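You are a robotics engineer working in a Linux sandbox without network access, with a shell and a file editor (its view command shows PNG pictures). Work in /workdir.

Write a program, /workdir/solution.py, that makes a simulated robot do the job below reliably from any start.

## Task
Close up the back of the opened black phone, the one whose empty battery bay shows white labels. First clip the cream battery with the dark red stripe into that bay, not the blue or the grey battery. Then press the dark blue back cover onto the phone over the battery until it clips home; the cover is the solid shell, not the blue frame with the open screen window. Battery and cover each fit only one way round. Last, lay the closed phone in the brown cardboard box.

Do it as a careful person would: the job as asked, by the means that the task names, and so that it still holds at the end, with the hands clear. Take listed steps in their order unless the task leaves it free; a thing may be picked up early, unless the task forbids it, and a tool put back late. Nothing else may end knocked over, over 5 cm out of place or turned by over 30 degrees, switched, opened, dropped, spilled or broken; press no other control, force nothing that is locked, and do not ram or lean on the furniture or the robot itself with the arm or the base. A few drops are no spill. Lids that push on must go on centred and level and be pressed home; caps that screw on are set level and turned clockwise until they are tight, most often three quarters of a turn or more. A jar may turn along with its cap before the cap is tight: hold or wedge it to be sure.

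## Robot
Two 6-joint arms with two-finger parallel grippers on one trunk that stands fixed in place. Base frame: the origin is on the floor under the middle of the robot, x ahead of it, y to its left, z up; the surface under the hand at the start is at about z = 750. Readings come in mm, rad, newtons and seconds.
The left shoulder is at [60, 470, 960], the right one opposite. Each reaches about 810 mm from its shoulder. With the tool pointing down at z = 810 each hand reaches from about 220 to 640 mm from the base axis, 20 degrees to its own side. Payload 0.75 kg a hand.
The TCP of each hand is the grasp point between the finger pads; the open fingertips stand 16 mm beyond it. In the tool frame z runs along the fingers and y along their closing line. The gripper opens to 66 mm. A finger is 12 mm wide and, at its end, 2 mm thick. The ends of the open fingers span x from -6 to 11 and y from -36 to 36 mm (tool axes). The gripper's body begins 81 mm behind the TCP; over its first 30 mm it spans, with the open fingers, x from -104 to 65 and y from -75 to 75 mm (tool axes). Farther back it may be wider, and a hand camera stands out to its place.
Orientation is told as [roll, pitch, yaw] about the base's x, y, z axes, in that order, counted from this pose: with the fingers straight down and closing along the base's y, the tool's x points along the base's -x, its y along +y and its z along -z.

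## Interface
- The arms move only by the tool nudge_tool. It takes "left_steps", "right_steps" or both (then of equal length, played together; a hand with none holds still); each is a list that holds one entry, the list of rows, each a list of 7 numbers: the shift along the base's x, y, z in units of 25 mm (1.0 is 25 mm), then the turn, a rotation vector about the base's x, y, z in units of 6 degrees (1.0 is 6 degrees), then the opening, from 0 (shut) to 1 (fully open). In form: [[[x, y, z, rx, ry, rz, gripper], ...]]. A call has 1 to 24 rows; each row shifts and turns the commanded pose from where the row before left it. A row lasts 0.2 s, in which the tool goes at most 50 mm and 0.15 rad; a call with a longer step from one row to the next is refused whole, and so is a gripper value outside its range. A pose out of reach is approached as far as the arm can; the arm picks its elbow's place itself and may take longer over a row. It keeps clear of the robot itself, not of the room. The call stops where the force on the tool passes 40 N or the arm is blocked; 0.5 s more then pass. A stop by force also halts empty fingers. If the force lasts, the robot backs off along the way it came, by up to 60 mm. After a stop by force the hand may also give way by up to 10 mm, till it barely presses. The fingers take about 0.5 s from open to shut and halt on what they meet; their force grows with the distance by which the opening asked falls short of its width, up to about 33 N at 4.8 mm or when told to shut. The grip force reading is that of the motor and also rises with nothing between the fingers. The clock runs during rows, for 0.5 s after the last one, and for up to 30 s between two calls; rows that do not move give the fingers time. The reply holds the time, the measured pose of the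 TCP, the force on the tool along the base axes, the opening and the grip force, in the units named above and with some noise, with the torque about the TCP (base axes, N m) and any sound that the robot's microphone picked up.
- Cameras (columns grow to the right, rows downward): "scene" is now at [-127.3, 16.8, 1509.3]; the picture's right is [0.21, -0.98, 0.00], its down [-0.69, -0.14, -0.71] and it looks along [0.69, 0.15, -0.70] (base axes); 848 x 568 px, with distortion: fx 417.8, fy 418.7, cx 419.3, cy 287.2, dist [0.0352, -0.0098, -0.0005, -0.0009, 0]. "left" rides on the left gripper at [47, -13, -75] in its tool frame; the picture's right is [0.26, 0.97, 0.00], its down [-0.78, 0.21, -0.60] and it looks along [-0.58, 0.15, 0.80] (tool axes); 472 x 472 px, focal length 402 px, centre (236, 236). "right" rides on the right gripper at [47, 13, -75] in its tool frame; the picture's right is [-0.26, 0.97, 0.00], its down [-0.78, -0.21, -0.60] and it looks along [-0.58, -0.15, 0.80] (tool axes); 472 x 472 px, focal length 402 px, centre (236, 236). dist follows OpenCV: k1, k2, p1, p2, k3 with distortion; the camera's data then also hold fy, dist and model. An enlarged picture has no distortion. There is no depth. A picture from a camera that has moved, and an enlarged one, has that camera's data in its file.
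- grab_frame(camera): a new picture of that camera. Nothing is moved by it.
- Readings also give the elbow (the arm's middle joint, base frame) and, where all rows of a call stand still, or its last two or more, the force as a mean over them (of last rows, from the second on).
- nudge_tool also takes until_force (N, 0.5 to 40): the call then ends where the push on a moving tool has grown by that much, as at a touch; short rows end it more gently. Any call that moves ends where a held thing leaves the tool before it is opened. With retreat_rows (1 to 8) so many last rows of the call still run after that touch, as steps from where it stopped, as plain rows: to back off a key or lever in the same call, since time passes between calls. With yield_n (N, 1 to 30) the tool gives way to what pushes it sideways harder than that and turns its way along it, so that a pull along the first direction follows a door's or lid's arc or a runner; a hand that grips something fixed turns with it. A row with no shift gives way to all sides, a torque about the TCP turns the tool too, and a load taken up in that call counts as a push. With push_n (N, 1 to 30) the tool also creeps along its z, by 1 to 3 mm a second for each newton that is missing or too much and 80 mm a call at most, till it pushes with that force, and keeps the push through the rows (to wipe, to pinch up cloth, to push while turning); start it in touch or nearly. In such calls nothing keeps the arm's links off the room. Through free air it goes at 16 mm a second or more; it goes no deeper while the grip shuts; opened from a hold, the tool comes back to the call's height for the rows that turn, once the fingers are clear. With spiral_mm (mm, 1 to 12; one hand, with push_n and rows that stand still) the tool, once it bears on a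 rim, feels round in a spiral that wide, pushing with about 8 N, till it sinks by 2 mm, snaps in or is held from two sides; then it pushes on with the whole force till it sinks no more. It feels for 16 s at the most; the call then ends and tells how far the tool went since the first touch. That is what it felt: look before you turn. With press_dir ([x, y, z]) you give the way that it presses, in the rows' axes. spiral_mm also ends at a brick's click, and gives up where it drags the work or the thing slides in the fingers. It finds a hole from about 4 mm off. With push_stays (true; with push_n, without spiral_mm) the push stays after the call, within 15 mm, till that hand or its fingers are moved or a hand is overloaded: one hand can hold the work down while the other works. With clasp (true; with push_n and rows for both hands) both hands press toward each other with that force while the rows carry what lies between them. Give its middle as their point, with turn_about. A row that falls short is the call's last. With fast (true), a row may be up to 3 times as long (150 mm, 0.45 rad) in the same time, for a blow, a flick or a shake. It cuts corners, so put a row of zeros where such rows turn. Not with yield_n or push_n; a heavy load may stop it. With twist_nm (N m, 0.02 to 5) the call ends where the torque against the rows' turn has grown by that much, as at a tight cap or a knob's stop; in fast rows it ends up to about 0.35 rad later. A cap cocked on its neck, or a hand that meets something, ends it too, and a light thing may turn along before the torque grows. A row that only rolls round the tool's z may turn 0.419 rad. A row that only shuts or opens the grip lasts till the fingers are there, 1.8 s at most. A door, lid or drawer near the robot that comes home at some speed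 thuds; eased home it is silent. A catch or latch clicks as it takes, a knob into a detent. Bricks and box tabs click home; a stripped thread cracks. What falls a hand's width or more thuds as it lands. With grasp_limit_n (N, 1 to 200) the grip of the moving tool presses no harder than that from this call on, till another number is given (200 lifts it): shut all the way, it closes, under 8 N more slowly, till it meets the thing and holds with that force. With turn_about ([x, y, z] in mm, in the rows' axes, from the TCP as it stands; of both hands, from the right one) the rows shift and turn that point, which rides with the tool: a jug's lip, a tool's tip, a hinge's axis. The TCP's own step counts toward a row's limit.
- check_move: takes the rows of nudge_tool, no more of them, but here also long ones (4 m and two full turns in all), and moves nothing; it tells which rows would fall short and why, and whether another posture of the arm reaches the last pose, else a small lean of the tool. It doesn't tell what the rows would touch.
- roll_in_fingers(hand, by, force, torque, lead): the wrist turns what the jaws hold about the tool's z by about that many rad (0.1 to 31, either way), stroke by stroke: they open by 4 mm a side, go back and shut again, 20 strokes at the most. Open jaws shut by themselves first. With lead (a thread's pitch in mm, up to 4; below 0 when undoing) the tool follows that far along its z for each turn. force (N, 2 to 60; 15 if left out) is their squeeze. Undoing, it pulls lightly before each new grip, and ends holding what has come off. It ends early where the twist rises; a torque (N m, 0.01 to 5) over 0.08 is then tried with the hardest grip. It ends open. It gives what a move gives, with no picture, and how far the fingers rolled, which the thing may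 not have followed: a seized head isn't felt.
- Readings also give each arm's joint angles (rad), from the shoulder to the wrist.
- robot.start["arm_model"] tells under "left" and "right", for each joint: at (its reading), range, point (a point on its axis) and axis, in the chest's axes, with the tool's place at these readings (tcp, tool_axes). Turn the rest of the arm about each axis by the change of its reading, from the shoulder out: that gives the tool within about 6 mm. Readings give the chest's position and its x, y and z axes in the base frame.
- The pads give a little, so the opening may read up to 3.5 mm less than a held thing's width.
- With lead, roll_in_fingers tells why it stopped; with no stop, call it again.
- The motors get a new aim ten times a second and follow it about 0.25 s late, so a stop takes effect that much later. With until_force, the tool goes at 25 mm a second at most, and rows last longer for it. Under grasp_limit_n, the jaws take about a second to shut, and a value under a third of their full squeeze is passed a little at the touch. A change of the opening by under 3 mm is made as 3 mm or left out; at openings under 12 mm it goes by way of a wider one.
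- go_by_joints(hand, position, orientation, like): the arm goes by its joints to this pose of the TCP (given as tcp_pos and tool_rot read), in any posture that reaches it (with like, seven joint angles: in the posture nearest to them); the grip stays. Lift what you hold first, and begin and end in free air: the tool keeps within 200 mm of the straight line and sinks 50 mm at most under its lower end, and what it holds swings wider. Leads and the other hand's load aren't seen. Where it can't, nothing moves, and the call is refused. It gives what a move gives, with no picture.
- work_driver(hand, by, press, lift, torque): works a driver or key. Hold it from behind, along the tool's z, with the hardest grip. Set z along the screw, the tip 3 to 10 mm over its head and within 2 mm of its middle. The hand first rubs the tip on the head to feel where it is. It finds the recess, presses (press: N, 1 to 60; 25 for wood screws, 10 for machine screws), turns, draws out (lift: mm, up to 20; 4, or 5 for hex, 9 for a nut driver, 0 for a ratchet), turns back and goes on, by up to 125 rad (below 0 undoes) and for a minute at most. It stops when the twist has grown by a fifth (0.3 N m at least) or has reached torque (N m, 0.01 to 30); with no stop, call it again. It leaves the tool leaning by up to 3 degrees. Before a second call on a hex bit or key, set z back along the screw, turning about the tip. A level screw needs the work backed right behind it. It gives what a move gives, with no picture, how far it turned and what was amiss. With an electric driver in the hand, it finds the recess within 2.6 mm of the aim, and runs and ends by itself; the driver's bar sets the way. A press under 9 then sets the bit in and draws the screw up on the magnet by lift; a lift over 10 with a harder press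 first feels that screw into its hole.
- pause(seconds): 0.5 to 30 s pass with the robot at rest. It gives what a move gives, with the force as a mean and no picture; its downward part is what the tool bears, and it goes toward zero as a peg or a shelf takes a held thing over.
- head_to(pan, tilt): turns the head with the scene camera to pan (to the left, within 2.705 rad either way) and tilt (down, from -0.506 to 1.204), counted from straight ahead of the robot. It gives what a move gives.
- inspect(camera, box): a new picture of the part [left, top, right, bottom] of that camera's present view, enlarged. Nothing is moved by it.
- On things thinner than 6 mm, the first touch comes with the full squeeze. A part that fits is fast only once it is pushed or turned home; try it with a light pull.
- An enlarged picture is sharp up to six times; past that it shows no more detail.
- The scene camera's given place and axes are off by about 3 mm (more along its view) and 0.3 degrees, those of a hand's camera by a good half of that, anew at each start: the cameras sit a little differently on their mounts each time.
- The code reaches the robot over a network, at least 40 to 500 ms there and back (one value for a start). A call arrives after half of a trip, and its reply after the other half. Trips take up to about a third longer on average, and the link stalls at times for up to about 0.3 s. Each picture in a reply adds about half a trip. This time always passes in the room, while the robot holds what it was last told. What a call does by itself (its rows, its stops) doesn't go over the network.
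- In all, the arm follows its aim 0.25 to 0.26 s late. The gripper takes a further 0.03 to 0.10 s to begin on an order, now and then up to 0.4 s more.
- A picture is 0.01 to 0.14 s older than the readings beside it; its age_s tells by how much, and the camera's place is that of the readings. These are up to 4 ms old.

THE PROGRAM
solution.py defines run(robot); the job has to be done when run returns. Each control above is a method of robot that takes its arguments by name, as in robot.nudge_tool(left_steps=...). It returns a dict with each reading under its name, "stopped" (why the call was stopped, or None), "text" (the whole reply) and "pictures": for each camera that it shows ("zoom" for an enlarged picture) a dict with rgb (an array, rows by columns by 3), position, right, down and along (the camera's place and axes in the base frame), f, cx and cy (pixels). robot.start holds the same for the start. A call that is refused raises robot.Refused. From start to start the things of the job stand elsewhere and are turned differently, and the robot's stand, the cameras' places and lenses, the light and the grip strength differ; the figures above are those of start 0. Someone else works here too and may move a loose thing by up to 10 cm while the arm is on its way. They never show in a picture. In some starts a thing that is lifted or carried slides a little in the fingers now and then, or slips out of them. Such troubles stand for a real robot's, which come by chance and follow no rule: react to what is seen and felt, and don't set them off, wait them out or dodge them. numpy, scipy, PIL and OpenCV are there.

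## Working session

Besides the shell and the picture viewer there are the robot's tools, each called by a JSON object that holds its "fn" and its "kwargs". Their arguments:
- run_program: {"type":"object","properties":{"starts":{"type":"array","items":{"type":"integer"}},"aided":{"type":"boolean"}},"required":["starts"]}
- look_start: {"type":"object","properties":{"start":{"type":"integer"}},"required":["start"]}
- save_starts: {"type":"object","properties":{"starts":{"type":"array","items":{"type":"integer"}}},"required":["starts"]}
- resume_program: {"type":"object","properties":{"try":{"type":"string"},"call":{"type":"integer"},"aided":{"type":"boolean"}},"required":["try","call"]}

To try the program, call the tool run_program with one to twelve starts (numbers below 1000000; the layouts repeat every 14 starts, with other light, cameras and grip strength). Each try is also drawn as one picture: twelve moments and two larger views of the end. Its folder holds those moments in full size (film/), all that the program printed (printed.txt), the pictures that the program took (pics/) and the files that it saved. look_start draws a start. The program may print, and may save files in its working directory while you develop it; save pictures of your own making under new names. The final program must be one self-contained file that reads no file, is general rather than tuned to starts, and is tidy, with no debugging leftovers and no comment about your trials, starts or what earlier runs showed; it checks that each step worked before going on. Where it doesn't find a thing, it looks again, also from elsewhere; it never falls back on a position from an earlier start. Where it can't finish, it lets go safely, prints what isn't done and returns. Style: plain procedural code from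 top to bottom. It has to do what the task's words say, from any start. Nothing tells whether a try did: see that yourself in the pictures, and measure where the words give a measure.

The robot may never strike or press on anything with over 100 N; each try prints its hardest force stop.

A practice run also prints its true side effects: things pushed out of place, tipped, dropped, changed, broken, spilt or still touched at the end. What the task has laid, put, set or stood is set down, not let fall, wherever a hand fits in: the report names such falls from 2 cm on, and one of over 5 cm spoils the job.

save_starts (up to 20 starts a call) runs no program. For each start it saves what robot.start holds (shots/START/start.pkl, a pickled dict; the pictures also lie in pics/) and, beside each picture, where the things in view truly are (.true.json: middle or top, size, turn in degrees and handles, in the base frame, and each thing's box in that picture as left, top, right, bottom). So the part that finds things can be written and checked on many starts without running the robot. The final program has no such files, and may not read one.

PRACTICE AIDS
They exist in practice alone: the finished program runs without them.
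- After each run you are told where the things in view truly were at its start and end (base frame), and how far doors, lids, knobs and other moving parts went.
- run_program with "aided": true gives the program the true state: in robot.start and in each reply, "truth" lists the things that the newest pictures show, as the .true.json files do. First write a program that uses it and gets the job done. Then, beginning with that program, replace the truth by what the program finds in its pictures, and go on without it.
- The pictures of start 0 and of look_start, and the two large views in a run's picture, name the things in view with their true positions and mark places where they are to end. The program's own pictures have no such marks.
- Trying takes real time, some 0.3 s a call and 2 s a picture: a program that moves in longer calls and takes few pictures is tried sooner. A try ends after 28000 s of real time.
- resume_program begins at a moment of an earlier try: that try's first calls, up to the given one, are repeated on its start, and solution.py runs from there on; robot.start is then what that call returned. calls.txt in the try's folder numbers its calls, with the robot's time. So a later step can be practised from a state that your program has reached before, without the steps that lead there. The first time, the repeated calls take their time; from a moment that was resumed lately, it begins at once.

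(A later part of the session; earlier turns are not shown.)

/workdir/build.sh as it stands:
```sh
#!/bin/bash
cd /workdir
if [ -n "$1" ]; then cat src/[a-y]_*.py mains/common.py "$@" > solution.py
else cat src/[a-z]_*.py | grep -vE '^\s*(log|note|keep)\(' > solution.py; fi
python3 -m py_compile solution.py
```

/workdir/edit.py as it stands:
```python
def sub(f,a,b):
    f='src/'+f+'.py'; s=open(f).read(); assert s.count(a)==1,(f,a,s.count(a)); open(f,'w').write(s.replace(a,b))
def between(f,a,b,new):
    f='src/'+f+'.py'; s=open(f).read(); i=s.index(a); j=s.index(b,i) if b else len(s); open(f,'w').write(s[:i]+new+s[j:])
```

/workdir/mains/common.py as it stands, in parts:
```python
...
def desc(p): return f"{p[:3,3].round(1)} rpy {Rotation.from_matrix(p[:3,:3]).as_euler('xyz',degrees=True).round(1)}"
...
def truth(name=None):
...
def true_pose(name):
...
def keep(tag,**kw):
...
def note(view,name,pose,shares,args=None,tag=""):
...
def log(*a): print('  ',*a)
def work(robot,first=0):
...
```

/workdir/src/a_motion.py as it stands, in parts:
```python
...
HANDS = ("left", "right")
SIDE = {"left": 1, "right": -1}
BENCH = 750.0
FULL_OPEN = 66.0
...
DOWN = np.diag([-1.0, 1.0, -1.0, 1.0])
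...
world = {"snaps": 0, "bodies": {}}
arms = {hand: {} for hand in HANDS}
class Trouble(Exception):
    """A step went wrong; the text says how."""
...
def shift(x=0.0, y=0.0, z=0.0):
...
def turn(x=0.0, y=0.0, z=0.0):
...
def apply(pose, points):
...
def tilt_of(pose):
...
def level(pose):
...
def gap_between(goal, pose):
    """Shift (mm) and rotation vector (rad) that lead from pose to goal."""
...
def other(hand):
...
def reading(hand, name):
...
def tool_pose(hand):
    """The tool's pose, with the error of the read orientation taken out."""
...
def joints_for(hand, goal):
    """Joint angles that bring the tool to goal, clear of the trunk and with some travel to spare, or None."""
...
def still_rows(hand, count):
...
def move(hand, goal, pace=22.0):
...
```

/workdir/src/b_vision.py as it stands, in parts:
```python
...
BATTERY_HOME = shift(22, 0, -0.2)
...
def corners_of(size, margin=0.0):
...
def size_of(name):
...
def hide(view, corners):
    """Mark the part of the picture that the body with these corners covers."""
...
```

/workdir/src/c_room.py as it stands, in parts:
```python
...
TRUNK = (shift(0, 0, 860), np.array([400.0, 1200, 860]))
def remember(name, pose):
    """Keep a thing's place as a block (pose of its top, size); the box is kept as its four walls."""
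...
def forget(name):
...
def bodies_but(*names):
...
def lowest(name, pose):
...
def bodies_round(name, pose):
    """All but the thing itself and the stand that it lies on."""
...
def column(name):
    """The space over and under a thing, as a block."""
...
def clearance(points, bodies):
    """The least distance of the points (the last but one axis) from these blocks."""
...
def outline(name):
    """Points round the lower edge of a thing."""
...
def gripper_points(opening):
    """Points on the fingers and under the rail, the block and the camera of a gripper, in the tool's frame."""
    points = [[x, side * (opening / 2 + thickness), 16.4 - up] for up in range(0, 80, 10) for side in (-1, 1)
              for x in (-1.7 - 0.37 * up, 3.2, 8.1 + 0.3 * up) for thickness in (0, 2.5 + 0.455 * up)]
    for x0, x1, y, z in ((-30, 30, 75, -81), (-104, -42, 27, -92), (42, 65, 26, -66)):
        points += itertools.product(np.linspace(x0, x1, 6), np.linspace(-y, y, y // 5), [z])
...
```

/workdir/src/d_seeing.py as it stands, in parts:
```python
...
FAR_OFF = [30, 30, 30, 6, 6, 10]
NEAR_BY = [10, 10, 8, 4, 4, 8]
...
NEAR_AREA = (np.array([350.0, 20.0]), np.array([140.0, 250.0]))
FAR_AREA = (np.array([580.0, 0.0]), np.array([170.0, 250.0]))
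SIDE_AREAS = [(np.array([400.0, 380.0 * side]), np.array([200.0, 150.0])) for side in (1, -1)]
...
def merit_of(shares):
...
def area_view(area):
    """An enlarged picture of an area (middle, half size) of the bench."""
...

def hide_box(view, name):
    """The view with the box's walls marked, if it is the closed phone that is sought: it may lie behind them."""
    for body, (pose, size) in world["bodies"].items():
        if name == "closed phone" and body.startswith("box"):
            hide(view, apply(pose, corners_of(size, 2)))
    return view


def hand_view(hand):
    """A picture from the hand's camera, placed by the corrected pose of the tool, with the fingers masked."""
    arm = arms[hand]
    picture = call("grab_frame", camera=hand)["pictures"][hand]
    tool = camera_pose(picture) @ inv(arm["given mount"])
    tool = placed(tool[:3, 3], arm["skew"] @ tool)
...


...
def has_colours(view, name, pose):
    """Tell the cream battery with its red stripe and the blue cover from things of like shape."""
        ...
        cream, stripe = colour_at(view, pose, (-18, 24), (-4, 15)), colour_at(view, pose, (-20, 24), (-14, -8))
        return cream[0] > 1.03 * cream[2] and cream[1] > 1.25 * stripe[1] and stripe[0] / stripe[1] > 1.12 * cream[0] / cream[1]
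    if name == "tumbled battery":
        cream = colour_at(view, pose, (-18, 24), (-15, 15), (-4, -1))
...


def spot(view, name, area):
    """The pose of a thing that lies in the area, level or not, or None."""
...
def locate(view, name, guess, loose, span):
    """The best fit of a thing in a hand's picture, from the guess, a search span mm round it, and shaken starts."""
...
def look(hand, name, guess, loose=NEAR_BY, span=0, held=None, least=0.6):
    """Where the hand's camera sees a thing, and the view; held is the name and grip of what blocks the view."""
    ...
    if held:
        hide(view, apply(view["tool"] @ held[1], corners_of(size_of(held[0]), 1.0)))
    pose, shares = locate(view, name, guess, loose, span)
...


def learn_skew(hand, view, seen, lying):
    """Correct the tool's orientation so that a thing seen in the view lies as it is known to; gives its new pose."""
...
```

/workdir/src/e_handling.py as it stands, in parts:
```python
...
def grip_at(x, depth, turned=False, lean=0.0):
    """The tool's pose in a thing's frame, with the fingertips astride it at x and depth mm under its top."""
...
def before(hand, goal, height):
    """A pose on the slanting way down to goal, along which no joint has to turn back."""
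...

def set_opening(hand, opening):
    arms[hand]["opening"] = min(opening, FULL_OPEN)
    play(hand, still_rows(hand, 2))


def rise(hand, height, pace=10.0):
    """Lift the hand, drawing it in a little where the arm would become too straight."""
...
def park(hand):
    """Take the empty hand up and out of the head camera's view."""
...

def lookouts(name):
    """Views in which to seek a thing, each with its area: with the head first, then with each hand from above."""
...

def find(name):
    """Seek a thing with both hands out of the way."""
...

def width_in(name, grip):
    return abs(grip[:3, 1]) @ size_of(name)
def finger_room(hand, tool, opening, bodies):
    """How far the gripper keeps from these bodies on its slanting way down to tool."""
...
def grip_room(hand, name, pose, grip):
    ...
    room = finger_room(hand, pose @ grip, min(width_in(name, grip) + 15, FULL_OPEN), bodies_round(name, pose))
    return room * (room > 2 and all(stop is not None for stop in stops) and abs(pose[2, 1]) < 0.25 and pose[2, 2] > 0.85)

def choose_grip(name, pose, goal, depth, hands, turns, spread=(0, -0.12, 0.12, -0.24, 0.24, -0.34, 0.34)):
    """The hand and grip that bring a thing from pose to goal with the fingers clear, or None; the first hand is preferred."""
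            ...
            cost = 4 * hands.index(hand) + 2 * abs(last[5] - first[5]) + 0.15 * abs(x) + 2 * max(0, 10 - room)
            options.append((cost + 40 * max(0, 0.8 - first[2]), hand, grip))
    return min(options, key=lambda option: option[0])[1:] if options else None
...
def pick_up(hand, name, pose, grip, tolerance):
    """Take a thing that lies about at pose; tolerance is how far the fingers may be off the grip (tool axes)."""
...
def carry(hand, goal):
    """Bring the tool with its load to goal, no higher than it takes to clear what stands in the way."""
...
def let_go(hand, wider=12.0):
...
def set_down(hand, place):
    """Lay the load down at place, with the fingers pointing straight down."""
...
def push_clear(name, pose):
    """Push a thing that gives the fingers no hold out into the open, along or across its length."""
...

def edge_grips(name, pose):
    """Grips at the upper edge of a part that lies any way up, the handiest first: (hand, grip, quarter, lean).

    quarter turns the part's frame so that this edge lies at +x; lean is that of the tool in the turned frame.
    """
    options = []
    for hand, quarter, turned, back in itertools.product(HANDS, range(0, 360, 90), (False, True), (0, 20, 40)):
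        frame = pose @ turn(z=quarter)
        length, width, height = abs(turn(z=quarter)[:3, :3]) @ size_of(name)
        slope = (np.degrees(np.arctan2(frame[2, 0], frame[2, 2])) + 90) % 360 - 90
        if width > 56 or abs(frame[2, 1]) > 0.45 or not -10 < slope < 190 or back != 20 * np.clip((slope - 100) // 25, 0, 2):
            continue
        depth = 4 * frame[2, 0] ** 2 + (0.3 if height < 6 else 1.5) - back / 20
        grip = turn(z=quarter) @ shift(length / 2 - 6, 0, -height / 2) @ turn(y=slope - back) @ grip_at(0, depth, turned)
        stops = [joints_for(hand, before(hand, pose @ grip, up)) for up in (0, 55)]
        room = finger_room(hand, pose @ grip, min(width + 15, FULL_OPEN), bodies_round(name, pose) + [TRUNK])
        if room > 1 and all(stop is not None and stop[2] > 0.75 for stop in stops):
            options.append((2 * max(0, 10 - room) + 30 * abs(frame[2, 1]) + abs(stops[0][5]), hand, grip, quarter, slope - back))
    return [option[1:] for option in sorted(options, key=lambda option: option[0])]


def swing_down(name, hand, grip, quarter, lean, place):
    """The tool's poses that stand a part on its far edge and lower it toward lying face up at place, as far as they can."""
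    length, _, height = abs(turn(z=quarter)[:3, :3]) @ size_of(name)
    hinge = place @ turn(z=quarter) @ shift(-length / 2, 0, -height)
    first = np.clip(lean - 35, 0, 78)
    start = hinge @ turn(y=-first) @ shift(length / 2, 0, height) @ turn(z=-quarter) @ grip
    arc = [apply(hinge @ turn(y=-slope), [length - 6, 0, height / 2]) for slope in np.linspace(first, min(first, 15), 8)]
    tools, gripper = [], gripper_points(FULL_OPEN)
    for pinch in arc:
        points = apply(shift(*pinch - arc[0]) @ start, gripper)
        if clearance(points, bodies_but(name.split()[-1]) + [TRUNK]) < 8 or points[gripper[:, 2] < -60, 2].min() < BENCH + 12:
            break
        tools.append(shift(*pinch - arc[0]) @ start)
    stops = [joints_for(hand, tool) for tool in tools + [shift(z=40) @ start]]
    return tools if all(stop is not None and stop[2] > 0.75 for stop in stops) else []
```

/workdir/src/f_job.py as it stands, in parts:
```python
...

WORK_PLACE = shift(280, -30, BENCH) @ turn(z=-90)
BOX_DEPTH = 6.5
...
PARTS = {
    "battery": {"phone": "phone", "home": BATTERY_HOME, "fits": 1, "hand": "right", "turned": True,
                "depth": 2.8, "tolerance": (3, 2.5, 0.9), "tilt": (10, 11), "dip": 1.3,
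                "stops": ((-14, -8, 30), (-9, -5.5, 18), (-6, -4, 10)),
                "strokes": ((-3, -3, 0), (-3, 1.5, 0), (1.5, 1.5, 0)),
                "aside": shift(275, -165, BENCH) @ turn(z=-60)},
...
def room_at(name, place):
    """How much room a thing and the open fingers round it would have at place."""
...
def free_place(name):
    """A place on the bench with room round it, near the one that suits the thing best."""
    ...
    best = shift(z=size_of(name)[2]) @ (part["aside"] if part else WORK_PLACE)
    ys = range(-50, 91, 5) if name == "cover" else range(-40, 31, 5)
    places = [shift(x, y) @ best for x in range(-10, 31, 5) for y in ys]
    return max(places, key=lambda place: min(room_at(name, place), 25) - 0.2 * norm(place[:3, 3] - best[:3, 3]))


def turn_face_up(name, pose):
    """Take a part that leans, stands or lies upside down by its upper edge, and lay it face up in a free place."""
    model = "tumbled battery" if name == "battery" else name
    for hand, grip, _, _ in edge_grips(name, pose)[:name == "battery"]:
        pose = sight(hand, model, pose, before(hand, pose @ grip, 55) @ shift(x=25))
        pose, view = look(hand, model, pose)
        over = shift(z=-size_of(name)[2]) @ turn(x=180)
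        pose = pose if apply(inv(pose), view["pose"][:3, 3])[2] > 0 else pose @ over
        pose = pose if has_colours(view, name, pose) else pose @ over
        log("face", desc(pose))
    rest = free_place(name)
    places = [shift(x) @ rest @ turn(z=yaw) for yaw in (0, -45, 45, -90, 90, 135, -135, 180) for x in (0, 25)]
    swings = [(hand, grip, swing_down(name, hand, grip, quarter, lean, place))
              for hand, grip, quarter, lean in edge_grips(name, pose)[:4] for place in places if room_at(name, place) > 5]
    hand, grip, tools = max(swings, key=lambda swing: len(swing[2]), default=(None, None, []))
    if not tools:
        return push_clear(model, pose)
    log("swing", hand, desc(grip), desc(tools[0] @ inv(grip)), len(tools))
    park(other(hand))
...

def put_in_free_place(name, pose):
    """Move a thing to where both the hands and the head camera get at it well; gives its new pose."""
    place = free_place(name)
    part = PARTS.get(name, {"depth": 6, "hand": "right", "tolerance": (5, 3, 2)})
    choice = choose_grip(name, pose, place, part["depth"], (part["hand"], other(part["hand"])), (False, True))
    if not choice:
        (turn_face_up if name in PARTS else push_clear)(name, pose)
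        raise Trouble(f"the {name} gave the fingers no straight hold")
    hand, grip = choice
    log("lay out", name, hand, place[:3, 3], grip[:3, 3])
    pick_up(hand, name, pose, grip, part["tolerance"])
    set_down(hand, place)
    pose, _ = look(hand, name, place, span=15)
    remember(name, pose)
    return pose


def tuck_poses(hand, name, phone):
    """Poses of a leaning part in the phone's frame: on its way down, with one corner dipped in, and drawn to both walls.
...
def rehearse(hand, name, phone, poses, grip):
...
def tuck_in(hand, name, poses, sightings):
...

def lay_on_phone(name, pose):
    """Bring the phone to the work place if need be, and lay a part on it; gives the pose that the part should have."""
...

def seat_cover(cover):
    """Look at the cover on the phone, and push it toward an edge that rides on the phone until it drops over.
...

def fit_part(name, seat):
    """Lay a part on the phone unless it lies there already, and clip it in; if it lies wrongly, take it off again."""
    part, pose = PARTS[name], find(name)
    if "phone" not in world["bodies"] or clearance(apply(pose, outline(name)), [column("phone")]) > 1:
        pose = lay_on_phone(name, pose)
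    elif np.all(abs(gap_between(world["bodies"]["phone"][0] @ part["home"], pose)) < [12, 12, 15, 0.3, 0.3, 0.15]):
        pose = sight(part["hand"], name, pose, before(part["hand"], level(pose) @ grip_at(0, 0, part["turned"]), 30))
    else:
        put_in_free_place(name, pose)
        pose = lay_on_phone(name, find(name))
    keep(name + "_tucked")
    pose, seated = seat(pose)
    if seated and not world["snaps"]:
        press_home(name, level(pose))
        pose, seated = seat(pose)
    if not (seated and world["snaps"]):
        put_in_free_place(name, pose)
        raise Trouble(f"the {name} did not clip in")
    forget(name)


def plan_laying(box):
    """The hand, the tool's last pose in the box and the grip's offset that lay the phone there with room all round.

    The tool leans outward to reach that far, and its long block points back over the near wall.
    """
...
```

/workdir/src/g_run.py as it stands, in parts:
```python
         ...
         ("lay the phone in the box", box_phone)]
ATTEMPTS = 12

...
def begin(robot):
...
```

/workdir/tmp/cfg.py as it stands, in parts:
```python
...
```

```bash
cd /workdir && rm -rf tmp/src_ctx6 && cp -r src tmp/src_ctx6 && cat > /tmp/e.py <<'EOF'
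from edit import *
# colours, box hiding
sub('d_seeing','''        return cream[0] > 1.03 * cream[2] and cream[1] > 1.25 * stripe[1] and stripe[0] / stripe[1] > 1.12 * cream[0] / cream[1]
''','''        return cream[0] >= cream[2] and stripe[0] - stripe[1] > 12 + abs(cream[0] - cream[1])
''')
between('d_seeing','def hide_box','def hand_view','''def hide_box(view, name):
    """The view with the box's walls marked, unless it is the box that is sought."""
    for body, (pose, size) in world["bodies"].items():
        if body.startswith("box") and name != "box":
            hide(view, apply(pose, corners_of(size, 2)))
    return view


def hide_thing(view, name, pose):
    hide(view, apply(pose, corners_of(size_of(name), 1.0)))


''')
sub('d_seeing','''        hide(view, apply(view["tool"] @ held[1], corners_of(size_of(held[0]), 1.0)))''','''        hide_thing(view, held[0], view["tool"] @ held[1])''')
sub('d_seeing','''def learn_skew(''','''def note_phone(view, name, pose, loose):
    """Bring the phone's place up to date from a view in which a part lies on or beside it."""
    hide_thing(view, name, pose)
    phone, shares = locate(view, "plain phone", world["bodies"]["phone"][0], loose, 15)
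    note(view, "plain phone", phone, shares)
    if merit_of(shares) > 0.5:
        remember("phone", phone)


def model_for(name, pose):
    return "tumbled battery" if name == "battery" and tilt_of(pose) > 35 else name


def learn_skew(''')
sub('c_room','''    """Points on the fingers and under the rail, the block and the camera of a gripper, in the tool's frame."""''','''    """Points on the fingers and under the rail, the block, the camera and the wrist, in the tool's frame."""''')
sub('c_room','''(42, 65, 26, -66)):''','''(42, 65, 26, -66), (-45, 45, 45, -190)):''')
open('src/c_room.py','a').write('''

def overhang(tool):
    """How far the lower parts of the gripper reach out over the back of the bench, where tall things stand."""
    points = apply(tool, gripper_points(FULL_OPEN))
    return max(0.0, points[points[:, 2] < BENCH + 150, 0].max(initial=0) - 380)
''')
between('e_handling','def find(name)','def width_in','''def examine(name, model, pose):
    """Look from close by at a part that lies awkwardly, and at the phone beside it; gives its pose, or None."""
    length, _, height = size_of(name)
    middle, options = apply(pose, [0, 0, -height / 2]), []
    for hand, yaw in itertools.product(HANDS, range(0, 360, 30)):
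        tool = before(hand, shift(*middle) @ turn(z=yaw) @ grip_at(-15 - length / 4, 0), 65)
        angles, ray = joints_for(hand, tool), middle - (tool @ arms[hand]["mount"])[:3, 3]
        if angles is not None and angles[2] > 0.75:
            squarely = abs(ray @ pose[:3, 2]) / norm(ray)
            options.append((0.1 * abs(angles[5]) + 0.2 * (hand != PARTS[name]["hand"]) + overhang(tool) / 100 - squarely, hand, tool))
    if not options:
        return None
    _, hand, tool = min(options, key=lambda option: option[0])
    hover(hand, tool)
    view = hand_view(hand)
    pose, shares = locate(view, model, pose, FAR_OFF, 25)
    note(view, model, pose, shares, tag=true_pose(name))
    if merit_of(shares) < 0.65 or not has_colours(view, model, pose):
        return None
    if model != name:
        flipped = pose @ shift(z=-height) @ turn(x=180)
        front, back = (pose, flipped) if apply(inv(pose), view["pose"][:3, 3])[2] > 0 else (flipped, pose)
        pose = front if has_colours(view, name, front) else back
    if "phone" in world["bodies"]:
        note_phone(view, name, pose, [10, 10, 4, 1.5, 1.5, 8])
    return pose


def at_phone(name, pose, margin):
    return "phone" in world["bodies"] and clearance(apply(pose, outline(name)), [column("phone")]) < margin


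def find(name):
    """Seek a thing, starting with both hands out of the way."""
    for view, area in lookouts(name):
        for model in [name] + ["tumbled battery"] * (name == "battery" and area[0][0] < 450 and abs(area[0][1]) < 200):
            pose = spot(hide_box(view, name), model, area)
            if pose is not None and 40 < tilt_of(pose) < 140:
                ray = pose[:3, 3] - view["pose"][:3, 3]
                pose = shift(*ray * (BENCH - lowest(name, pose)) / ray[2]) @ pose
            if pose is not None and name in PARTS and (tilt_of(pose) > 5 or at_phone(name, pose, 10)):
                pose = examine(name, model, pose)
            if pose is not None:
                remember(name, pose)
                return pose
    raise Trouble(f"the {name} is nowhere to be seen")


''')
between('e_handling','def lookouts','def examine','''def hover(hand, tool, opening=FULL_OPEN):
    """Bring the open hand to a pose over the bench, with the other one out of the way."""
    park(other(hand))
    set_opening(hand, opening)
    if tool_pose(hand)[2, 3] < BENCH + 70:
        rise(hand, BENCH + 85 - tool_pose(hand)[2, 3], 20)
    move(hand, tool, 30)


def lookouts(name):
    """Views in which to seek a thing, each with its area: with the head first, then with each hand from above."""
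    for area in ([FAR_AREA, NEAR_AREA] if name == "box" else [NEAR_AREA, FAR_AREA]) + SIDE_AREAS:
        for hand in HANDS:
            park(hand)
        yield area_view(area), area
    for hand, (x, yaw, lean) in itertools.product(HANDS, ((180, 0, 0), (320, 0, 0), (520, 180, 32))):
        tool = shift(x, SIDE[hand] * 90, 950) @ turn(z=yaw - lean * SIDE[hand]) @ turn(y=lean) @ DOWN
        if joints_for(hand, tool) is not None:
            hover(hand, tool)
            yield hand_view(hand), (np.array([x + 80.0, SIDE[hand] * 90]), np.array([130.0, 130.0]))


''')
sub('e_handling','''    set_opening(hand, opening)
    if tool_pose(hand)[2, 3] < BENCH + 70:
        rise(hand, BENCH + 85 - tool_pose(hand)[2, 3], 20)
    move(hand, tool, 30)
    seen, view''','''    hover(hand, tool, opening)
    seen, view''')
sub('e_handling','abs(pose[2, 1]) < 0.25 and pose[2, 2] > 0.85','abs(pose[2, 1]) < 0.28 and pose[2, 2] > 0.85')
sub('e_handling','''            options.append((cost + 40 * max(0, 0.8 - first[2]), hand, grip))''','''            options.append((cost + 40 * max(0, 0.8 - first[2]) + 0.15 * overhang(pose @ grip), hand, grip))''')
between('e_handling','def edge_grips',None,'''def edge_grips(name, pose):
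    """Grips for a part that lies any way up, the handiest first: (hand, grip, quarter, lean).

    quarter turns the part's frame so that its upper edge lies at +x; lean is that of the tool in the turned frame.
    """
    options = []
    for hand, quarter, turned, outer in itertools.product(HANDS, range(0, 360, 90), (False, True), (1, 0.5, 0, -0.5)):
        frame = pose @ turn(z=quarter)
        length, width, height = abs(turn(z=quarter)[:3, :3]) @ size_of(name)
        slope = (np.degrees(np.arctan2(frame[2, 0], frame[2, 2])) + 90) % 360 - 90
        if width > 56 or abs(frame[2, 1]) > 0.45 or not -10 < slope < 190 or (slope > 35 and outer < 1):
            continue
        back = 20 * np.clip((slope - 100) // 25, 0, 2)
        depth = (1 + 3 * outer) * frame[2, 0] ** 2 + (0.3 if height < 6 else 1.5) - back / 20
        grip = (turn(z=quarter) @ shift(outer * (length / 2 - 6), 0, -height / 2) @ turn(y=slope - back)
                @ grip_at(0, depth, turned))
        stops = [joints_for(hand, before(hand, pose @ grip, up)) for up in (0, 55)]
        room = finger_room(hand, pose @ grip, min(width + 15, FULL_OPEN), bodies_round(name, pose) + [TRUNK])
        if room > 2 and all(stop is not None and stop[2] > 0.75 for stop in stops):
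            cost = 2 * max(0, 10 - room) + 30 * abs(frame[2, 1]) + abs(stops[0][5]) + 0.3 * overhang(pose @ grip) + 2 * abs(outer)
            options.append((cost, hand, grip, quarter, slope - back))
    return [option[1:] for option in sorted(options, key=lambda option: option[0])]


def swing_down(name, hand, grip, quarter, lean, place):
    """The tool's poses that stand a part on its far edge and lower it toward lying face up at place, as far as they can."""
    length, _, height = abs(turn(z=quarter)[:3, :3]) @ size_of(name)
    hinge, first = place @ turn(z=quarter) @ shift(-length / 2, 0, -height), np.clip(lean - 35, 0, 78)
    held = shift(length / 2, 0, height) @ turn(z=-quarter) @ grip
    start = hinge @ turn(y=-first) @ held
    arc = [apply(hinge @ turn(y=-slope) @ held, [3.2, 0, 13]) for slope in np.linspace(first, min(first, 15), 8)]
    tools, gripper = [], gripper_points(FULL_OPEN)
    for pinch in arc:
        points = apply(shift(*pinch - arc[0]) @ start, gripper)
        if clearance(points, bodies_but(name) + [TRUNK]) < 8 or points[gripper[:, 2] < -60, 2].min() < BENCH + 12:
            break
        tools.append(shift(*pinch - arc[0]) @ start)
    stops = [joints_for(hand, tool) for tool in tools + [shift(z=40) @ start]]
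    return tools if all(stop is not None and stop[2] > 0.75 for stop in stops) and not overhang(start) else []
''')
between('f_job','def turn_face_up','def put_in_free_place','''def turn_face_up(name, pose):
    """Take a part that leans, stands or lies upside down, and lay it face up in a free place; failing that, push it."""
    rest = free_place(name)
    places = [shift(x) @ rest @ turn(z=yaw) for yaw in (0, -30, 30, -75, 75, 105, -105, 150, -150, 180) for x in (0, 25)]
    swings = [(hand, grip, swing_down(name, hand, grip, quarter, lean, place))
              for hand, grip, quarter, lean in edge_grips(name, pose)[:4] for place in places if room_at(name, place) > 5]
    hand, grip, tools = max(swings, key=lambda swing: min(len(swing[2]), 5), default=(None, None, []))
    if not tools:
        return push_clear(model_for(name, pose), pose)
    log("swing", hand, desc(grip), desc(tools[0] @ inv(grip)), len(tools))
    pick_up(hand, model_for(name, pose), pose, grip, (3.5, 3, 1.3))
    carry(hand, shift(z=14) @ tools[0])
    for tool in tools:
        move(hand, tool, 4)
    let_go(hand)


''')
between('f_job','def put_in_free_place','def tuck_poses','''def put_in_free_place(name, pose):
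    """Move a thing to, or at least toward, where both the hands and the head camera get at it well."""
    place = free_place(name)
    part = PARTS.get(name, {"depth": 6, "hand": "right", "tolerance": (5, 3, 2)})
    choice = choose_grip(name, pose, place, part["depth"], (part["hand"], other(part["hand"])), (False, True))
    if not choice:
        return (turn_face_up if name in PARTS else push_clear)(name, pose)
    hand, grip = choice
    log("lay out", name, hand, place[:3, 3], grip[:3, 3])
    pick_up(hand, name, pose, grip, part["tolerance"])
    set_down(hand, place)
    remember(name, place)


''')
between('f_job','def lay_on_phone','def seat_cover','''def get_ready(name):
    """Shift the phone and a part until the part can be fitted from where both lie.

    Gives the part's pose, and the grip to take it with, or None if it lies in its place on the phone already.
    """
    part = PARTS[name]
    for _ in range(6):
        pose = find(name)
        if at_phone(name, pose, 1):
            if np.all(abs(gap_between(world["bodies"]["phone"][0] @ part["home"], pose)) < [12, 12, 15, 0.25, 0.25, 0.15]):
                return pose, None
        elif tilt_of(pose) < 8:
            phone = find(part["phone"])
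            if not (at_phone(name, pose, 1) or at_work_place(phone)):
                put_in_free_place(part["phone"], phone)
                continue
            choice = choose_grip(name, pose, phone @ part["home"], part["depth"], [part["hand"]], [part["turned"]], (0, -0.12, 0.12))
            if choice and not at_phone(name, pose, 1):
                return pose, choice[1]
        put_in_free_place(name, pose)
    raise Trouble(f"the {name} and the phone still lie awkwardly")


def at_work_place(phone):
    offset = gap_between(phone, WORK_PLACE)
    return -16 < offset[0] < 25 and -35 < offset[1] < 45 and norm(offset[3:]) < 0.2 and room_at("phone", phone) > 4


def seat_battery(guess):
    """Look at the battery on the phone; gives its pose, and whether it lies in the bay."""
    hand = PARTS["battery"]["hand"]
    move(hand, before(hand, level(guess) @ grip_at(0, 0, turned=True), 30), 12)
    battery, view = look(hand, "battery", guess, span=14)
    note_phone(view, "battery", battery, NEAR_BY)
    seat = inv(world["bodies"]["phone"][0] @ BATTERY_HOME) @ battery
    log("SEAT battery", desc(seat), truth("battery"))
    return battery, norm(seat[:2, 3]) < 2.2 and abs(seat[2, 3]) < 5 and tilt_of(seat) < 12


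''')
between('f_job','def fit_part','def plan_laying','''def fit_part(name, seat):
    """Lay a part on the phone unless it lies there already, and clip it in; if it lies wrongly, take it off again."""
    part = PARTS[name]
    hand = part["hand"]
    pose, grip = get_ready(name)
    if grip is None:
        hover(hand, before(hand, level(pose) @ grip_at(0, 0, part["turned"]), 50))
    else:
        poses = tuck_poses(hand, name, world["bodies"]["phone"][0])
        sightings = rehearse(hand, name, world["bodies"]["phone"][0], poses, grip)
        pick_up(hand, name, pose, grip, part["tolerance"])
        tuck_in(hand, name, poses, sightings)
        pose = world["bodies"]["phone"][0] @ part["home"]
    keep(name + "_tucked")
    pose, seated = seat(pose)
    if seated and not world["snaps"]:
        press_home(name, level(pose))
        pose, seated = seat(pose)
    if not (seated and world["snaps"]):
        put_in_free_place(name, pose)
        raise Trouble(f"the {name} did not clip in")
    forget(name)


''')
sub('f_job','WORK_PLACE = shift(280, -30, BENCH)','WORK_PLACE = shift(297, -10, BENCH)')
sub('f_job','"tilt": (10, 11), "dip": 1.3','"tilt": (10, 11), "dip": 2.0')
sub('f_job','''    ys = range(-50, 91, 5) if name == "cover" else range(-40, 31, 5)
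    places = [shift(x, y) @ best for x in range(-10, 31, 5) for y in ys]
''','''    xs, ys = (range(-10, 31, 5), range(-50, 91, 5)) if part else (range(-5, 16, 5), range(-25, 36, 5))
    places = [shift(x, y) @ best for x in xs for y in ys]
''')
sub('g_run','ATTEMPTS = 12','ATTEMPTS = 15')
EOF
PYTHONPATH=. python3 /tmp/e.py && ./build.sh && grep -n "def spot" -A16 src/d_seeing.py | head -20
```

```text
106:def spot(view, name, area):
107-    """The pose of a thing that lies in the area, level or not, or None."""
108-    big = name == "box"
109-    middle = np.array([*area[0], BENCH + (60 if big else 22)])
110-    best, best_merit = None, 0.68
111-    for attitude in ATTITUDES.get(name, TIPPED):
112-        for guess in search(view, name, middle, area[1], np.arange(0, 360, 4), 4 if big else 2, 4, attitude):
113-            pose, shares = fit(view, name, guess, [10, 10, 4, 3, 3, 10] if big else FAR_OFF,
114-                               (10, 6, 4, 3, 2) if big else (4, 3, 2, 1.2, 0.8, 0.8))
115-            if merit_of(shares) > best_merit and BENCH - 15 < pose[2, 3] < BENCH + 80 and has_colours(view, name, pose):
116-                best, best_merit = pose, merit_of(shares)
117-                note(view, name, pose, shares)
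118-        if best_merit > 0.8:
119-            break
120-    return best
121-
122-
```

```bash
cd /workdir && cat > /tmp/e.py <<'EOF'
from edit import *
sub('d_seeing','def note_phone(view, name, pose, loose):','def note_phone(view, name, pose):')
sub('d_seeing','world["bodies"]["phone"][0], loose, 15)','world["bodies"]["phone"][0], [10, 10, 3, 1, 1, 8], 15)')
sub('e_handling','note_phone(view, name, pose, [10, 10, 4, 1.5, 1.5, 8])','note_phone(view, name, pose)')
sub('f_job','note_phone(view, "battery", battery, NEAR_BY)','note_phone(view, "battery", battery)')
EOF
PYTHONPATH=. python3 /tmp/e.py; cat > mains/slips.py <<'EOF'
_play=play
DROPS={}
def play(hand,rows):
    load=arms[hand].get('load')
    if load in DROPS and DROPS[load] and arms[hand]['opening']==0 and np.any(np.array(rows)[:,:6]):
        goal=world['bodies']['phone'][0][:3,3] if load!='closed phone' and 'phone' in world['bodies'] else world['bodies']['box end 1'][0][:3,3]/2+world['bodies']['box end -1'][0][:3,3]/2
        if load=='battery': goal=apply(world['bodies']['phone'][0],[22,0,0])
        p=tool_pose(hand)[:3,3]+25*np.cumsum(np.array(rows)[:,:3],axis=0)
        d=norm((p-goal)[:,:2],axis=1); want=DROPS[load][0]
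        hit=np.flatnonzero(d<want) if want>0 else np.flatnonzero(norm((p-p[0])[:,:2],axis=1)>-want)
        if len(hit):
            DROPS[load].pop(0); k=hit[0]+1
            _play(hand,rows[:k]+still_rows(hand,1)); arms[hand]['opening']=min(66,float(reading(hand,'opening'))+8); _play(hand,still_rows(hand,2))
            arms[hand]['load']=None
            raise Trouble('FORCED the held thing left the tool')
    _play(hand,rows)
def test(robot):
    begin(robot); rng=np.random.default_rng(int(robot.start['left_tcp_pos'][0]*10))
    DROPS.update(battery=[rng.choice([rng.uniform(18,55),-rng.uniform(14,35)])],cover=[rng.choice([rng.uniform(20,110),rng.uniform(20,110),-rng.uniform(25,60)])])
    log(DROPS); work(robot)
EOF
echo "ATTEMPTS=7" > tmp/cfg.py; ./build.sh mains/slips.py tmp/cfg.py
```

```text
(no output)
```

{"fn": "run_program", "kwargs": {"starts": [29,30,31,33,35,36], "aided": true}}

```text
start 29: the program ran to its end; ended at 9 s after 9 calls; force stops 0; side effects: none; picture: runs/044_start29/film.png
truly, at the start (base frame, mm): opened keypad phone middle [285.0, 116.0, 756.0], turned 105.0 degrees; box for repaired phones top [615.0, 85.0, 752.0], turned 90.0 degrees; cream phone battery middle [400.0, -50.0, 788.0], turned 90.0 degrees; small transformer middle [404.0, -51.0, 767.0], turned 90.0 degrees; phone back cover middle [400.0, 200.0, 781.0], turned 90.0 degrees; hot air station plug middle [510.0, 400.0, 783.0], turned 90.0 degrees; hot air heat knob middle [469.0, -202.0, 808.0], turned to -0.0 degrees (shut -120.0, open 120.0); solder wire spool middle [416.0, 200.0, 763.0], turned 90.0 degrees; hot air switch middle [474.0, -245.0, 807.0], turned to 12.0 degrees (shut 12.0, open -12.0); grey phone battery middle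 [545.0, 250.0, 753.0], turned 172.0 degrees; hot air station middle [545.0, -216.0, 817.0], turned -90.0 degrees; charging hub plug middle [510.0, 497.0, 783.0], turned 90.0 degrees; hot air station flex middle [513.0, 168.0, 757.0]; hot air handpiece middle [584.0, -138.0, 795.0], turned -180.0 degrees; blue phone battery middle [605.0, 225.0, 753.0], turned -160.0 degrees; hot air cradle middle [593.0, -138.0, 780.0], turned 90.0 degrees
truly, at the end (base frame, mm): opened keypad phone middle [285.0, 116.0, 756.0], turned 105.0 degrees; box for repaired phones top [615.0, 85.0, 752.0], turned 90.0 degrees; phone back cover middle [400.0, 200.0, 781.0], turned 90.0 degrees; green flux lid middle [330.0, 530.0, 771.0], turned 90.0 degrees; solder wire spool middle [416.0, 200.0, 763.0], turned 90.0 degrees; hot air switch middle [474.0, -245.0, 807.0], turned to 12.0 degrees (shut 12.0, open -12.0); flux jar middle [330.0, 530.0, 762.0], turned 90.0 degrees; hot air heat knob middle [469.0, -202.0, 808.0], turned to -0.0 degrees (shut -120.0, open 120.0); hot air station plug middle [510.0, 400.0, 783.0], turned 90.0 degrees; charging hub plug middle [510.0, 497.0, 783.0], turned 90.0 degrees; hot air station middle [545.0, -216.0, 817.0], turned -90.0 degrees; cream phone battery middle [400.0, -50.0, 788.0], turned 90.0 degrees; grey phone battery middle [545.0, 250.0, 753.0], turned 172.0 degrees; hot air station flex middle [513.0, 168.0, 757.0]; small transformer middle [404.0, -51.0, 767.0], turned 90.0 degrees; parts tray middle [330.0, 650.0, 759.0], turned 90.0 degrees
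truly, parts that move: hot air heat knob turns from -120 (shut) to 120 (open) degrees: -0 at the start, -0 to -0 on the way, -0 at the end; hot air switch turns from 12 (shut) to -12 (open) degrees: 12 at the start, 12 to 12 on the way, 12 at the end

start 30: the program ran to its end; ended at 8 s after 9 calls; force stops 0; side effects: none; picture: runs/044_start30/film.png
truly, at the start (base frame, mm): opened keypad phone middle [311.0, -18.0, 756.0], turned 81.0 degrees; box for repaired phones top [557.0, -44.0, 752.0], turned -10.0 degrees; cream phone battery middle [350.0, -100.0, 788.0], turned 90.0 degrees; small transformer middle [354.0, -101.0, 767.0], turned 90.0 degrees; hot air heat knob middle [419.0, -252.0, 808.0], turned to -0.0 degrees (shut -120.0, open 120.0); hot air switch middle [424.0, -295.0, 807.0], turned to 12.0 degrees (shut 12.0, open -12.0); phone back cover middle [350.0, 150.0, 781.0], turned 90.0 degrees; hot air station middle [495.0, -266.0, 817.0], turned -90.0 degrees; solder wire spool middle [366.0, 150.0, 763.0], turned 90.0 degrees; hot air handpiece middle [534.0, -188.0, 795.0], turned -180.0 degrees; hot air station flex middle [463.0, 118.0, 757.0]; hot air cradle middle [543.0, -188.0, 780.0], turned 90.0 degrees; box for repaired phones middle [557.0, -44.0, 780.0], turned -10.0 degrees; grey phone battery middle [495.0, 200.0, 753.0], turned 172.0 degrees; hot air station plug middle [460.0, 350.0, 783.0], turned 90.0 degrees; blue phone battery middle [555.0, 175.0, 753.0], turned -160.0 degrees
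truly, at the end (base frame, mm): opened keypad phone middle [311.0, -18.0, 756.0], turned 81.0 degrees; box for repaired phones top [557.0, -44.0, 752.0], turned -10.0 degrees; hot air switch middle [424.0, -295.0, 807.0], turned to 12.0 degrees (shut 12.0, open -12.0); green flux lid middle [280.0, 480.0, 771.0], turned 90.0 degrees; hot air heat knob middle [419.0, -252.0, 808.0], turned to -0.0 degrees (shut -120.0, open 120.0); flux jar middle [280.0, 480.0, 762.0], turned 90.0 degrees; hot air station plug middle [460.0, 350.0, 783.0], turned 90.0 degrees; phone back cover middle [350.0, 150.0, 781.0], turned 90.0 degrees; solder wire spool middle [366.0, 150.0, 763.0], turned 90.0 degrees; hot air station middle [495.0, -266.0, 817.0], turned -90.0 degrees; charging hub plug middle [460.0, 447.0, 783.0], turned 90.0 degrees; cream phone battery middle [350.0, -100.0, 788.0], turned 90.0 degrees; small transformer middle [354.0, -101.0, 767.0], turned 90.0 degrees; parts tray middle [280.0, 600.0, 759.0], turned 90.0 degrees; black phone charger middle [460.0, 544.0, 792.0], turned 90.0 degrees; grey phone battery middle [495.0, 200.0, 753.0], turned 172.0 degrees
truly, parts that move: hot air heat knob turns from -120 (shut) to 120 (open) degrees: -0 at the start, -0 to -0 on the way, -0 at the end; hot air switch turns from 12 (shut) to -12 (open) degrees: 12 at the start, 12 to 12 on the way, 12 at the end

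start 31: the program ran to its end; ended at 8 s after 9 calls; force stops 0; side effects: none; picture: runs/044_start31/film.png
truly, at the start (base frame, mm): opened keypad phone middle [313.0, 17.0, 756.0], turned 64.0 degrees; box for repaired phones top [581.0, -29.0, 752.0], turned 102.0 degrees; phone back cover middle [350.0, 150.0, 781.0], turned 90.0 degrees; solder wire spool middle [365.0, 150.0, 763.0], turned 90.0 degrees; cream phone battery middle [350.0, -100.0, 788.0], turned 90.0 degrees; hot air station flex middle [463.0, 118.0, 757.0]; grey phone battery middle [495.0, 200.0, 753.0], turned 172.0 degrees; small transformer middle [355.0, -100.0, 767.0], turned 90.0 degrees; hot air station plug middle [460.0, 350.0, 783.0], turned 90.0 degrees; hot air heat knob middle [419.0, -252.0, 808.0], turned to -0.0 degrees (shut -120.0, open 120.0); blue phone battery middle [555.0, 175.0, 753.0], turned -160.0 degrees; hot air switch middle [424.0, -295.0, 807.0], turned to 12.0 degrees (shut 12.0, open -12.0); hot air station middle [495.0, -266.0, 817.0], turned -90.0 degrees; hot air handpiece middle [534.0, -188.0, 795.0], turned -180.0 degrees; charging hub plug middle [460.0, 447.0, 783.0], turned 90.0 degrees; cream socket adaptor middle [689.0, 233.0, 841.0], turned 80.0 degrees
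truly, at the end (base frame, mm): opened keypad phone middle [313.0, 17.0, 756.0], turned 64.0 degrees; box for repaired phones top [581.0, -29.0, 752.0], turned 102.0 degrees; hot air switch middle [424.0, -295.0, 807.0], turned to 12.0 degrees (shut 12.0, open -12.0); green flux lid middle [280.0, 480.0, 771.0], turned 90.0 degrees; hot air heat knob middle [419.0, -252.0, 808.0], turned to -0.0 degrees (shut -120.0, open 120.0); flux jar middle [280.0, 480.0, 762.0], turned 90.0 degrees; hot air station plug middle [460.0, 350.0, 783.0], turned 90.0 degrees; phone back cover middle [350.0, 150.0, 781.0], turned 90.0 degrees; solder wire spool middle [365.0, 150.0, 763.0], turned 90.0 degrees; charging hub plug middle [460.0, 447.0, 783.0], turned 90.0 degrees; hot air station middle [495.0, -266.0, 817.0], turned -90.0 degrees; cream phone battery middle [350.0, -100.0, 788.0], turned 90.0 degrees; small transformer middle [355.0, -100.0, 767.0], turned 90.0 degrees; black phone charger middle [460.0, 544.0, 792.0], turned 90.0 degrees; parts tray middle [280.0, 600.0, 759.0], turned 90.0 degrees; grey phone battery middle [495.0, 200.0, 753.0], turned 172.0 degrees
truly, parts that move: hot air heat knob turns from -120 (shut) to 120 (open) degrees: -0 at the start, -0 to -0 on the way, -0 at the end; hot air switch turns from 12 (shut) to -12 (open) degrees: 12 at the start, 12 to 12 on the way, 12 at the end

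start 33: the program ran to its end; ended at 12 s after 9 calls; force stops 0; side effects: none; picture: runs/044_start33/film.png
truly, at the start (base frame, mm): opened keypad phone middle [358.0, -4.0, 756.0], turned 58.0 degrees; box for repaired phones top [532.0, -66.0, 752.0], turned 85.0 degrees; phone back cover middle [350.0, 100.0, 781.0], turned 90.0 degrees; solder wire spool middle [366.0, 100.0, 763.0], turned 90.0 degrees; cream phone battery middle [350.0, -150.0, 788.0], turned 90.0 degrees; hot air station flex middle [463.0, 68.0, 757.0]; small transformer middle [354.0, -151.0, 767.0], turned 90.0 degrees; hot air heat knob middle [419.0, -302.0, 808.0], turned to -0.0 degrees (shut -120.0, open 120.0); grey phone battery middle [495.0, 150.0, 753.0], turned 172.0 degrees; hot air station plug middle [460.0, 300.0, 783.0], turned 90.0 degrees; hot air switch middle [424.0, -345.0, 807.0], turned to 12.0 degrees (shut 12.0, open -12.0); hot air station middle [495.0, -316.0, 817.0], turned -90.0 degrees; blue phone battery middle [555.0, 125.0, 753.0], turned -160.0 degrees; hot air handpiece middle [534.0, -238.0, 795.0], turned -180.0 degrees; box for repaired phones middle [532.0, -66.0, 780.0], turned 85.0 degrees; charging hub plug middle [460.0, 397.0, 783.0], turned 90.0 degrees
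truly, at the end (base frame, mm): opened keypad phone middle [358.0, -4.0, 756.0], turned 58.0 degrees; box for repaired phones top [532.0, -66.0, 752.0], turned 85.0 degrees; green flux lid middle [280.0, 430.0, 771.0], turned 90.0 degrees; flux jar middle [280.0, 430.0, 762.0], turned 90.0 degrees; hot air heat knob middle [419.0, -302.0, 808.0], turned to -0.0 degrees (shut -120.0, open 120.0); hot air switch middle [424.0, -345.0, 807.0], turned to 12.0 degrees (shut 12.0, open -12.0); cream phone battery middle [350.0, -150.0, 788.0], turned 90.0 degrees; hot air station plug middle [460.0, 300.0, 783.0], turned 90.0 degrees; charging hub plug middle [460.0, 397.0, 783.0], turned 90.0 degrees; hot air station middle [495.0, -316.0, 817.0], turned -90.0 degrees; small transformer middle [354.0, -151.0, 767.0], turned 90.0 degrees; parts tray middle [280.0, 550.0, 759.0], turned 90.0 degrees; black phone charger middle [460.0, 494.0, 792.0], turned 90.0 degrees; phone back cover middle [350.0, 100.0, 781.0], turned 90.0 degrees; solder wire spool middle [366.0, 100.0, 763.0], turned 90.0 degrees; hot air handpiece middle [534.0, -238.0, 795.0], turned -180.0 degrees
truly, parts that move: hot air heat knob turns from -120 (shut) to 120 (open) degrees: -0 at the start, -0 to -0 on the way, -0 at the end; hot air switch turns from 12 (shut) to -12 (open) degrees: 12 at the start, 12 to 12 on the way, 12 at the end

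start 35: the program ran to its end; ended at 11 s after 9 calls; force stops 0; side effects: none; picture: runs/044_start35/film.png
truly, at the start (base frame, mm): opened keypad phone middle [319.0, 0.0, 756.0], turned -130.0 degrees; box for repaired phones top [554.0, 12.0, 752.0], turned -3.0 degrees; phone back cover middle [350.0, 150.0, 781.0], turned 90.0 degrees; cream phone battery middle [350.0, -100.0, 788.0], turned 90.0 degrees; hot air heat knob middle [419.0, -252.0, 808.0], turned to -0.0 degrees (shut -120.0, open 120.0); solder wire spool middle [366.0, 150.0, 763.0], turned 90.0 degrees; small transformer middle [354.0, -101.0, 767.0], turned 90.0 degrees; hot air switch middle [424.0, -295.0, 807.0], turned to 12.0 degrees (shut 12.0, open -12.0); hot air station middle [495.0, -266.0, 817.0], turned -90.0 degrees; hot air station flex middle [463.0, 118.0, 757.0]; grey phone battery middle [495.0, 200.0, 753.0], turned 172.0 degrees; hot air handpiece middle [534.0, -188.0, 795.0], turned -180.0 degrees; hot air station plug middle [460.0, 350.0, 783.0], turned 90.0 degrees; hot air cradle middle [543.0, -188.0, 780.0], turned 90.0 degrees; blue phone battery middle [555.0, 175.0, 753.0], turned -160.0 degrees; box for repaired phones middle [554.0, 12.0, 780.0], turned -3.0 degrees
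truly, at the end (base frame, mm): opened keypad phone middle [319.0, 0.0, 756.0], turned -130.0 degrees; box for repaired phones top [554.0, 12.0, 752.0], turned -3.0 degrees; hot air switch middle [424.0, -295.0, 807.0], turned to 12.0 degrees (shut 12.0, open -12.0); green flux lid middle [280.0, 480.0, 771.0], turned 90.0 degrees; hot air heat knob middle [419.0, -252.0, 808.0], turned to -0.0 degrees (shut -120.0, open 120.0); flux jar middle [280.0, 480.0, 762.0], turned 90.0 degrees; hot air station plug middle [460.0, 350.0, 783.0], turned 90.0 degrees; phone back cover middle [350.0, 150.0, 781.0], turned 90.0 degrees; solder wire spool middle [366.0, 150.0, 763.0], turned 90.0 degrees; hot air station middle [495.0, -266.0, 817.0], turned -90.0 degrees; charging hub plug middle [460.0, 447.0, 783.0], turned 90.0 degrees; cream phone battery middle [350.0, -100.0, 788.0], turned 90.0 degrees; small transformer middle [354.0, -101.0, 767.0], turned 90.0 degrees; parts tray middle [280.0, 600.0, 759.0], turned 90.0 degrees; black phone charger middle [460.0, 544.0, 792.0], turned 90.0 degrees; grey phone battery middle [495.0, 200.0, 753.0], turned 172.0 degrees
truly, parts that move: hot air heat knob turns from -120 (shut) to 120 (open) degrees: -0 at the start, -0 to -0 on the way, -0 at the end; hot air switch turns from 12 (shut) to -12 (open) degrees: 12 at the start, 12 to 12 on the way, 12 at the end

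start 36: the program ran to its end; ended at 11 s after 9 calls; force stops 0; side effects: none; picture: runs/044_start36/film.png
truly, at the start (base frame, mm): opened keypad phone middle [268.0, -12.0, 756.0], turned 107.0 degrees; box for repaired phones top [574.0, -39.0, 752.0], turned 174.0 degrees; cream phone battery middle [350.0, -150.0, 788.0], turned 90.0 degrees; phone back cover middle [350.0, 100.0, 781.0], turned 90.0 degrees; hot air heat knob middle [419.0, -302.0, 808.0], turned to -0.0 degrees (shut -120.0, open 120.0); small transformer middle [355.0, -150.0, 767.0], turned 90.0 degrees; solder wire spool middle [366.0, 100.0, 763.0], turned 90.0 degrees; hot air station middle [495.0, -316.0, 817.0], turned -90.0 degrees; hot air switch middle [424.0, -345.0, 807.0], turned to 12.0 degrees (shut 12.0, open -12.0); hot air station flex middle [463.0, 68.0, 757.0]; hot air handpiece middle [534.0, -238.0, 795.0], turned -180.0 degrees; hot air cradle middle [543.0, -238.0, 780.0], turned 90.0 degrees; grey phone battery middle [495.0, 150.0, 753.0], turned 172.0 degrees; hot air station plug middle [460.0, 300.0, 783.0], turned 90.0 degrees; blue phone battery middle [555.0, 125.0, 753.0], turned -160.0 degrees; box for repaired phones middle [574.0, -39.0, 780.0], turned 174.0 degrees
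truly, at the end (base frame, mm): opened keypad phone middle [268.0, -12.0, 756.0], turned 107.0 degrees; box for repaired phones top [574.0, -39.0, 752.0], turned 174.0 degrees; green flux lid middle [280.0, 430.0, 771.0], turned 90.0 degrees; flux jar middle [280.0, 430.0, 762.0], turned 90.0 degrees; hot air heat knob middle [419.0, -302.0, 808.0], turned to -0.0 degrees (shut -120.0, open 120.0); hot air switch middle [424.0, -345.0, 807.0], turned to 12.0 degrees (shut 12.0, open -12.0); cream phone battery middle [350.0, -150.0, 788.0], turned 90.0 degrees; hot air station plug middle [460.0, 300.0, 783.0], turned 90.0 degrees; charging hub plug middle [460.0, 397.0, 783.0], turned 90.0 degrees; hot air station middle [495.0, -316.0, 817.0], turned -90.0 degrees; small transformer middle [355.0, -150.0, 767.0], turned 90.0 degrees; parts tray middle [280.0, 550.0, 759.0], turned 90.0 degrees; black phone charger middle [460.0, 494.0, 792.0], turned 90.0 degrees; phone back cover middle [350.0, 100.0, 781.0], turned 90.0 degrees; solder wire spool middle [366.0, 100.0, 763.0], turned 90.0 degrees; hot air handpiece middle [534.0, -238.0, 795.0], turned -180.0 degrees
truly, parts that move: hot air heat knob turns from -120 (shut) to 120 (open) degrees: -0 at the start, -0 to -0 on the way, -0 at the end; hot air switch turns from 12 (shut) to -12 (open) degrees: 12 at the start, 12 to 12 on the way, 12 at the end
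```

```bash
cd /workdir && tail -8 runs/044_start29/out.txt | cut -c1-200
```

```text
  File "solution.py", line 1415, in look_round
    remember_stand(name, find(name))
                         ~~~~^^^^^^
  File "solution.py", line 883, in find
    for model in [name] + ["tumbled battery"] * (name == "battery" and area[0][0] < 450 and abs(area[0][1]) < 200):
                          ~~~~~~~~~~~~~~~~~~~~^~~~~~~~~~~~~~~~~~~~~~~~~~~~~~~~~~~~~~~~~~~~~~~~~~~~~~~~~~~~~~~~~~~~
TypeError: can't multiply sequence by non-int of type 'numpy.bool'
```

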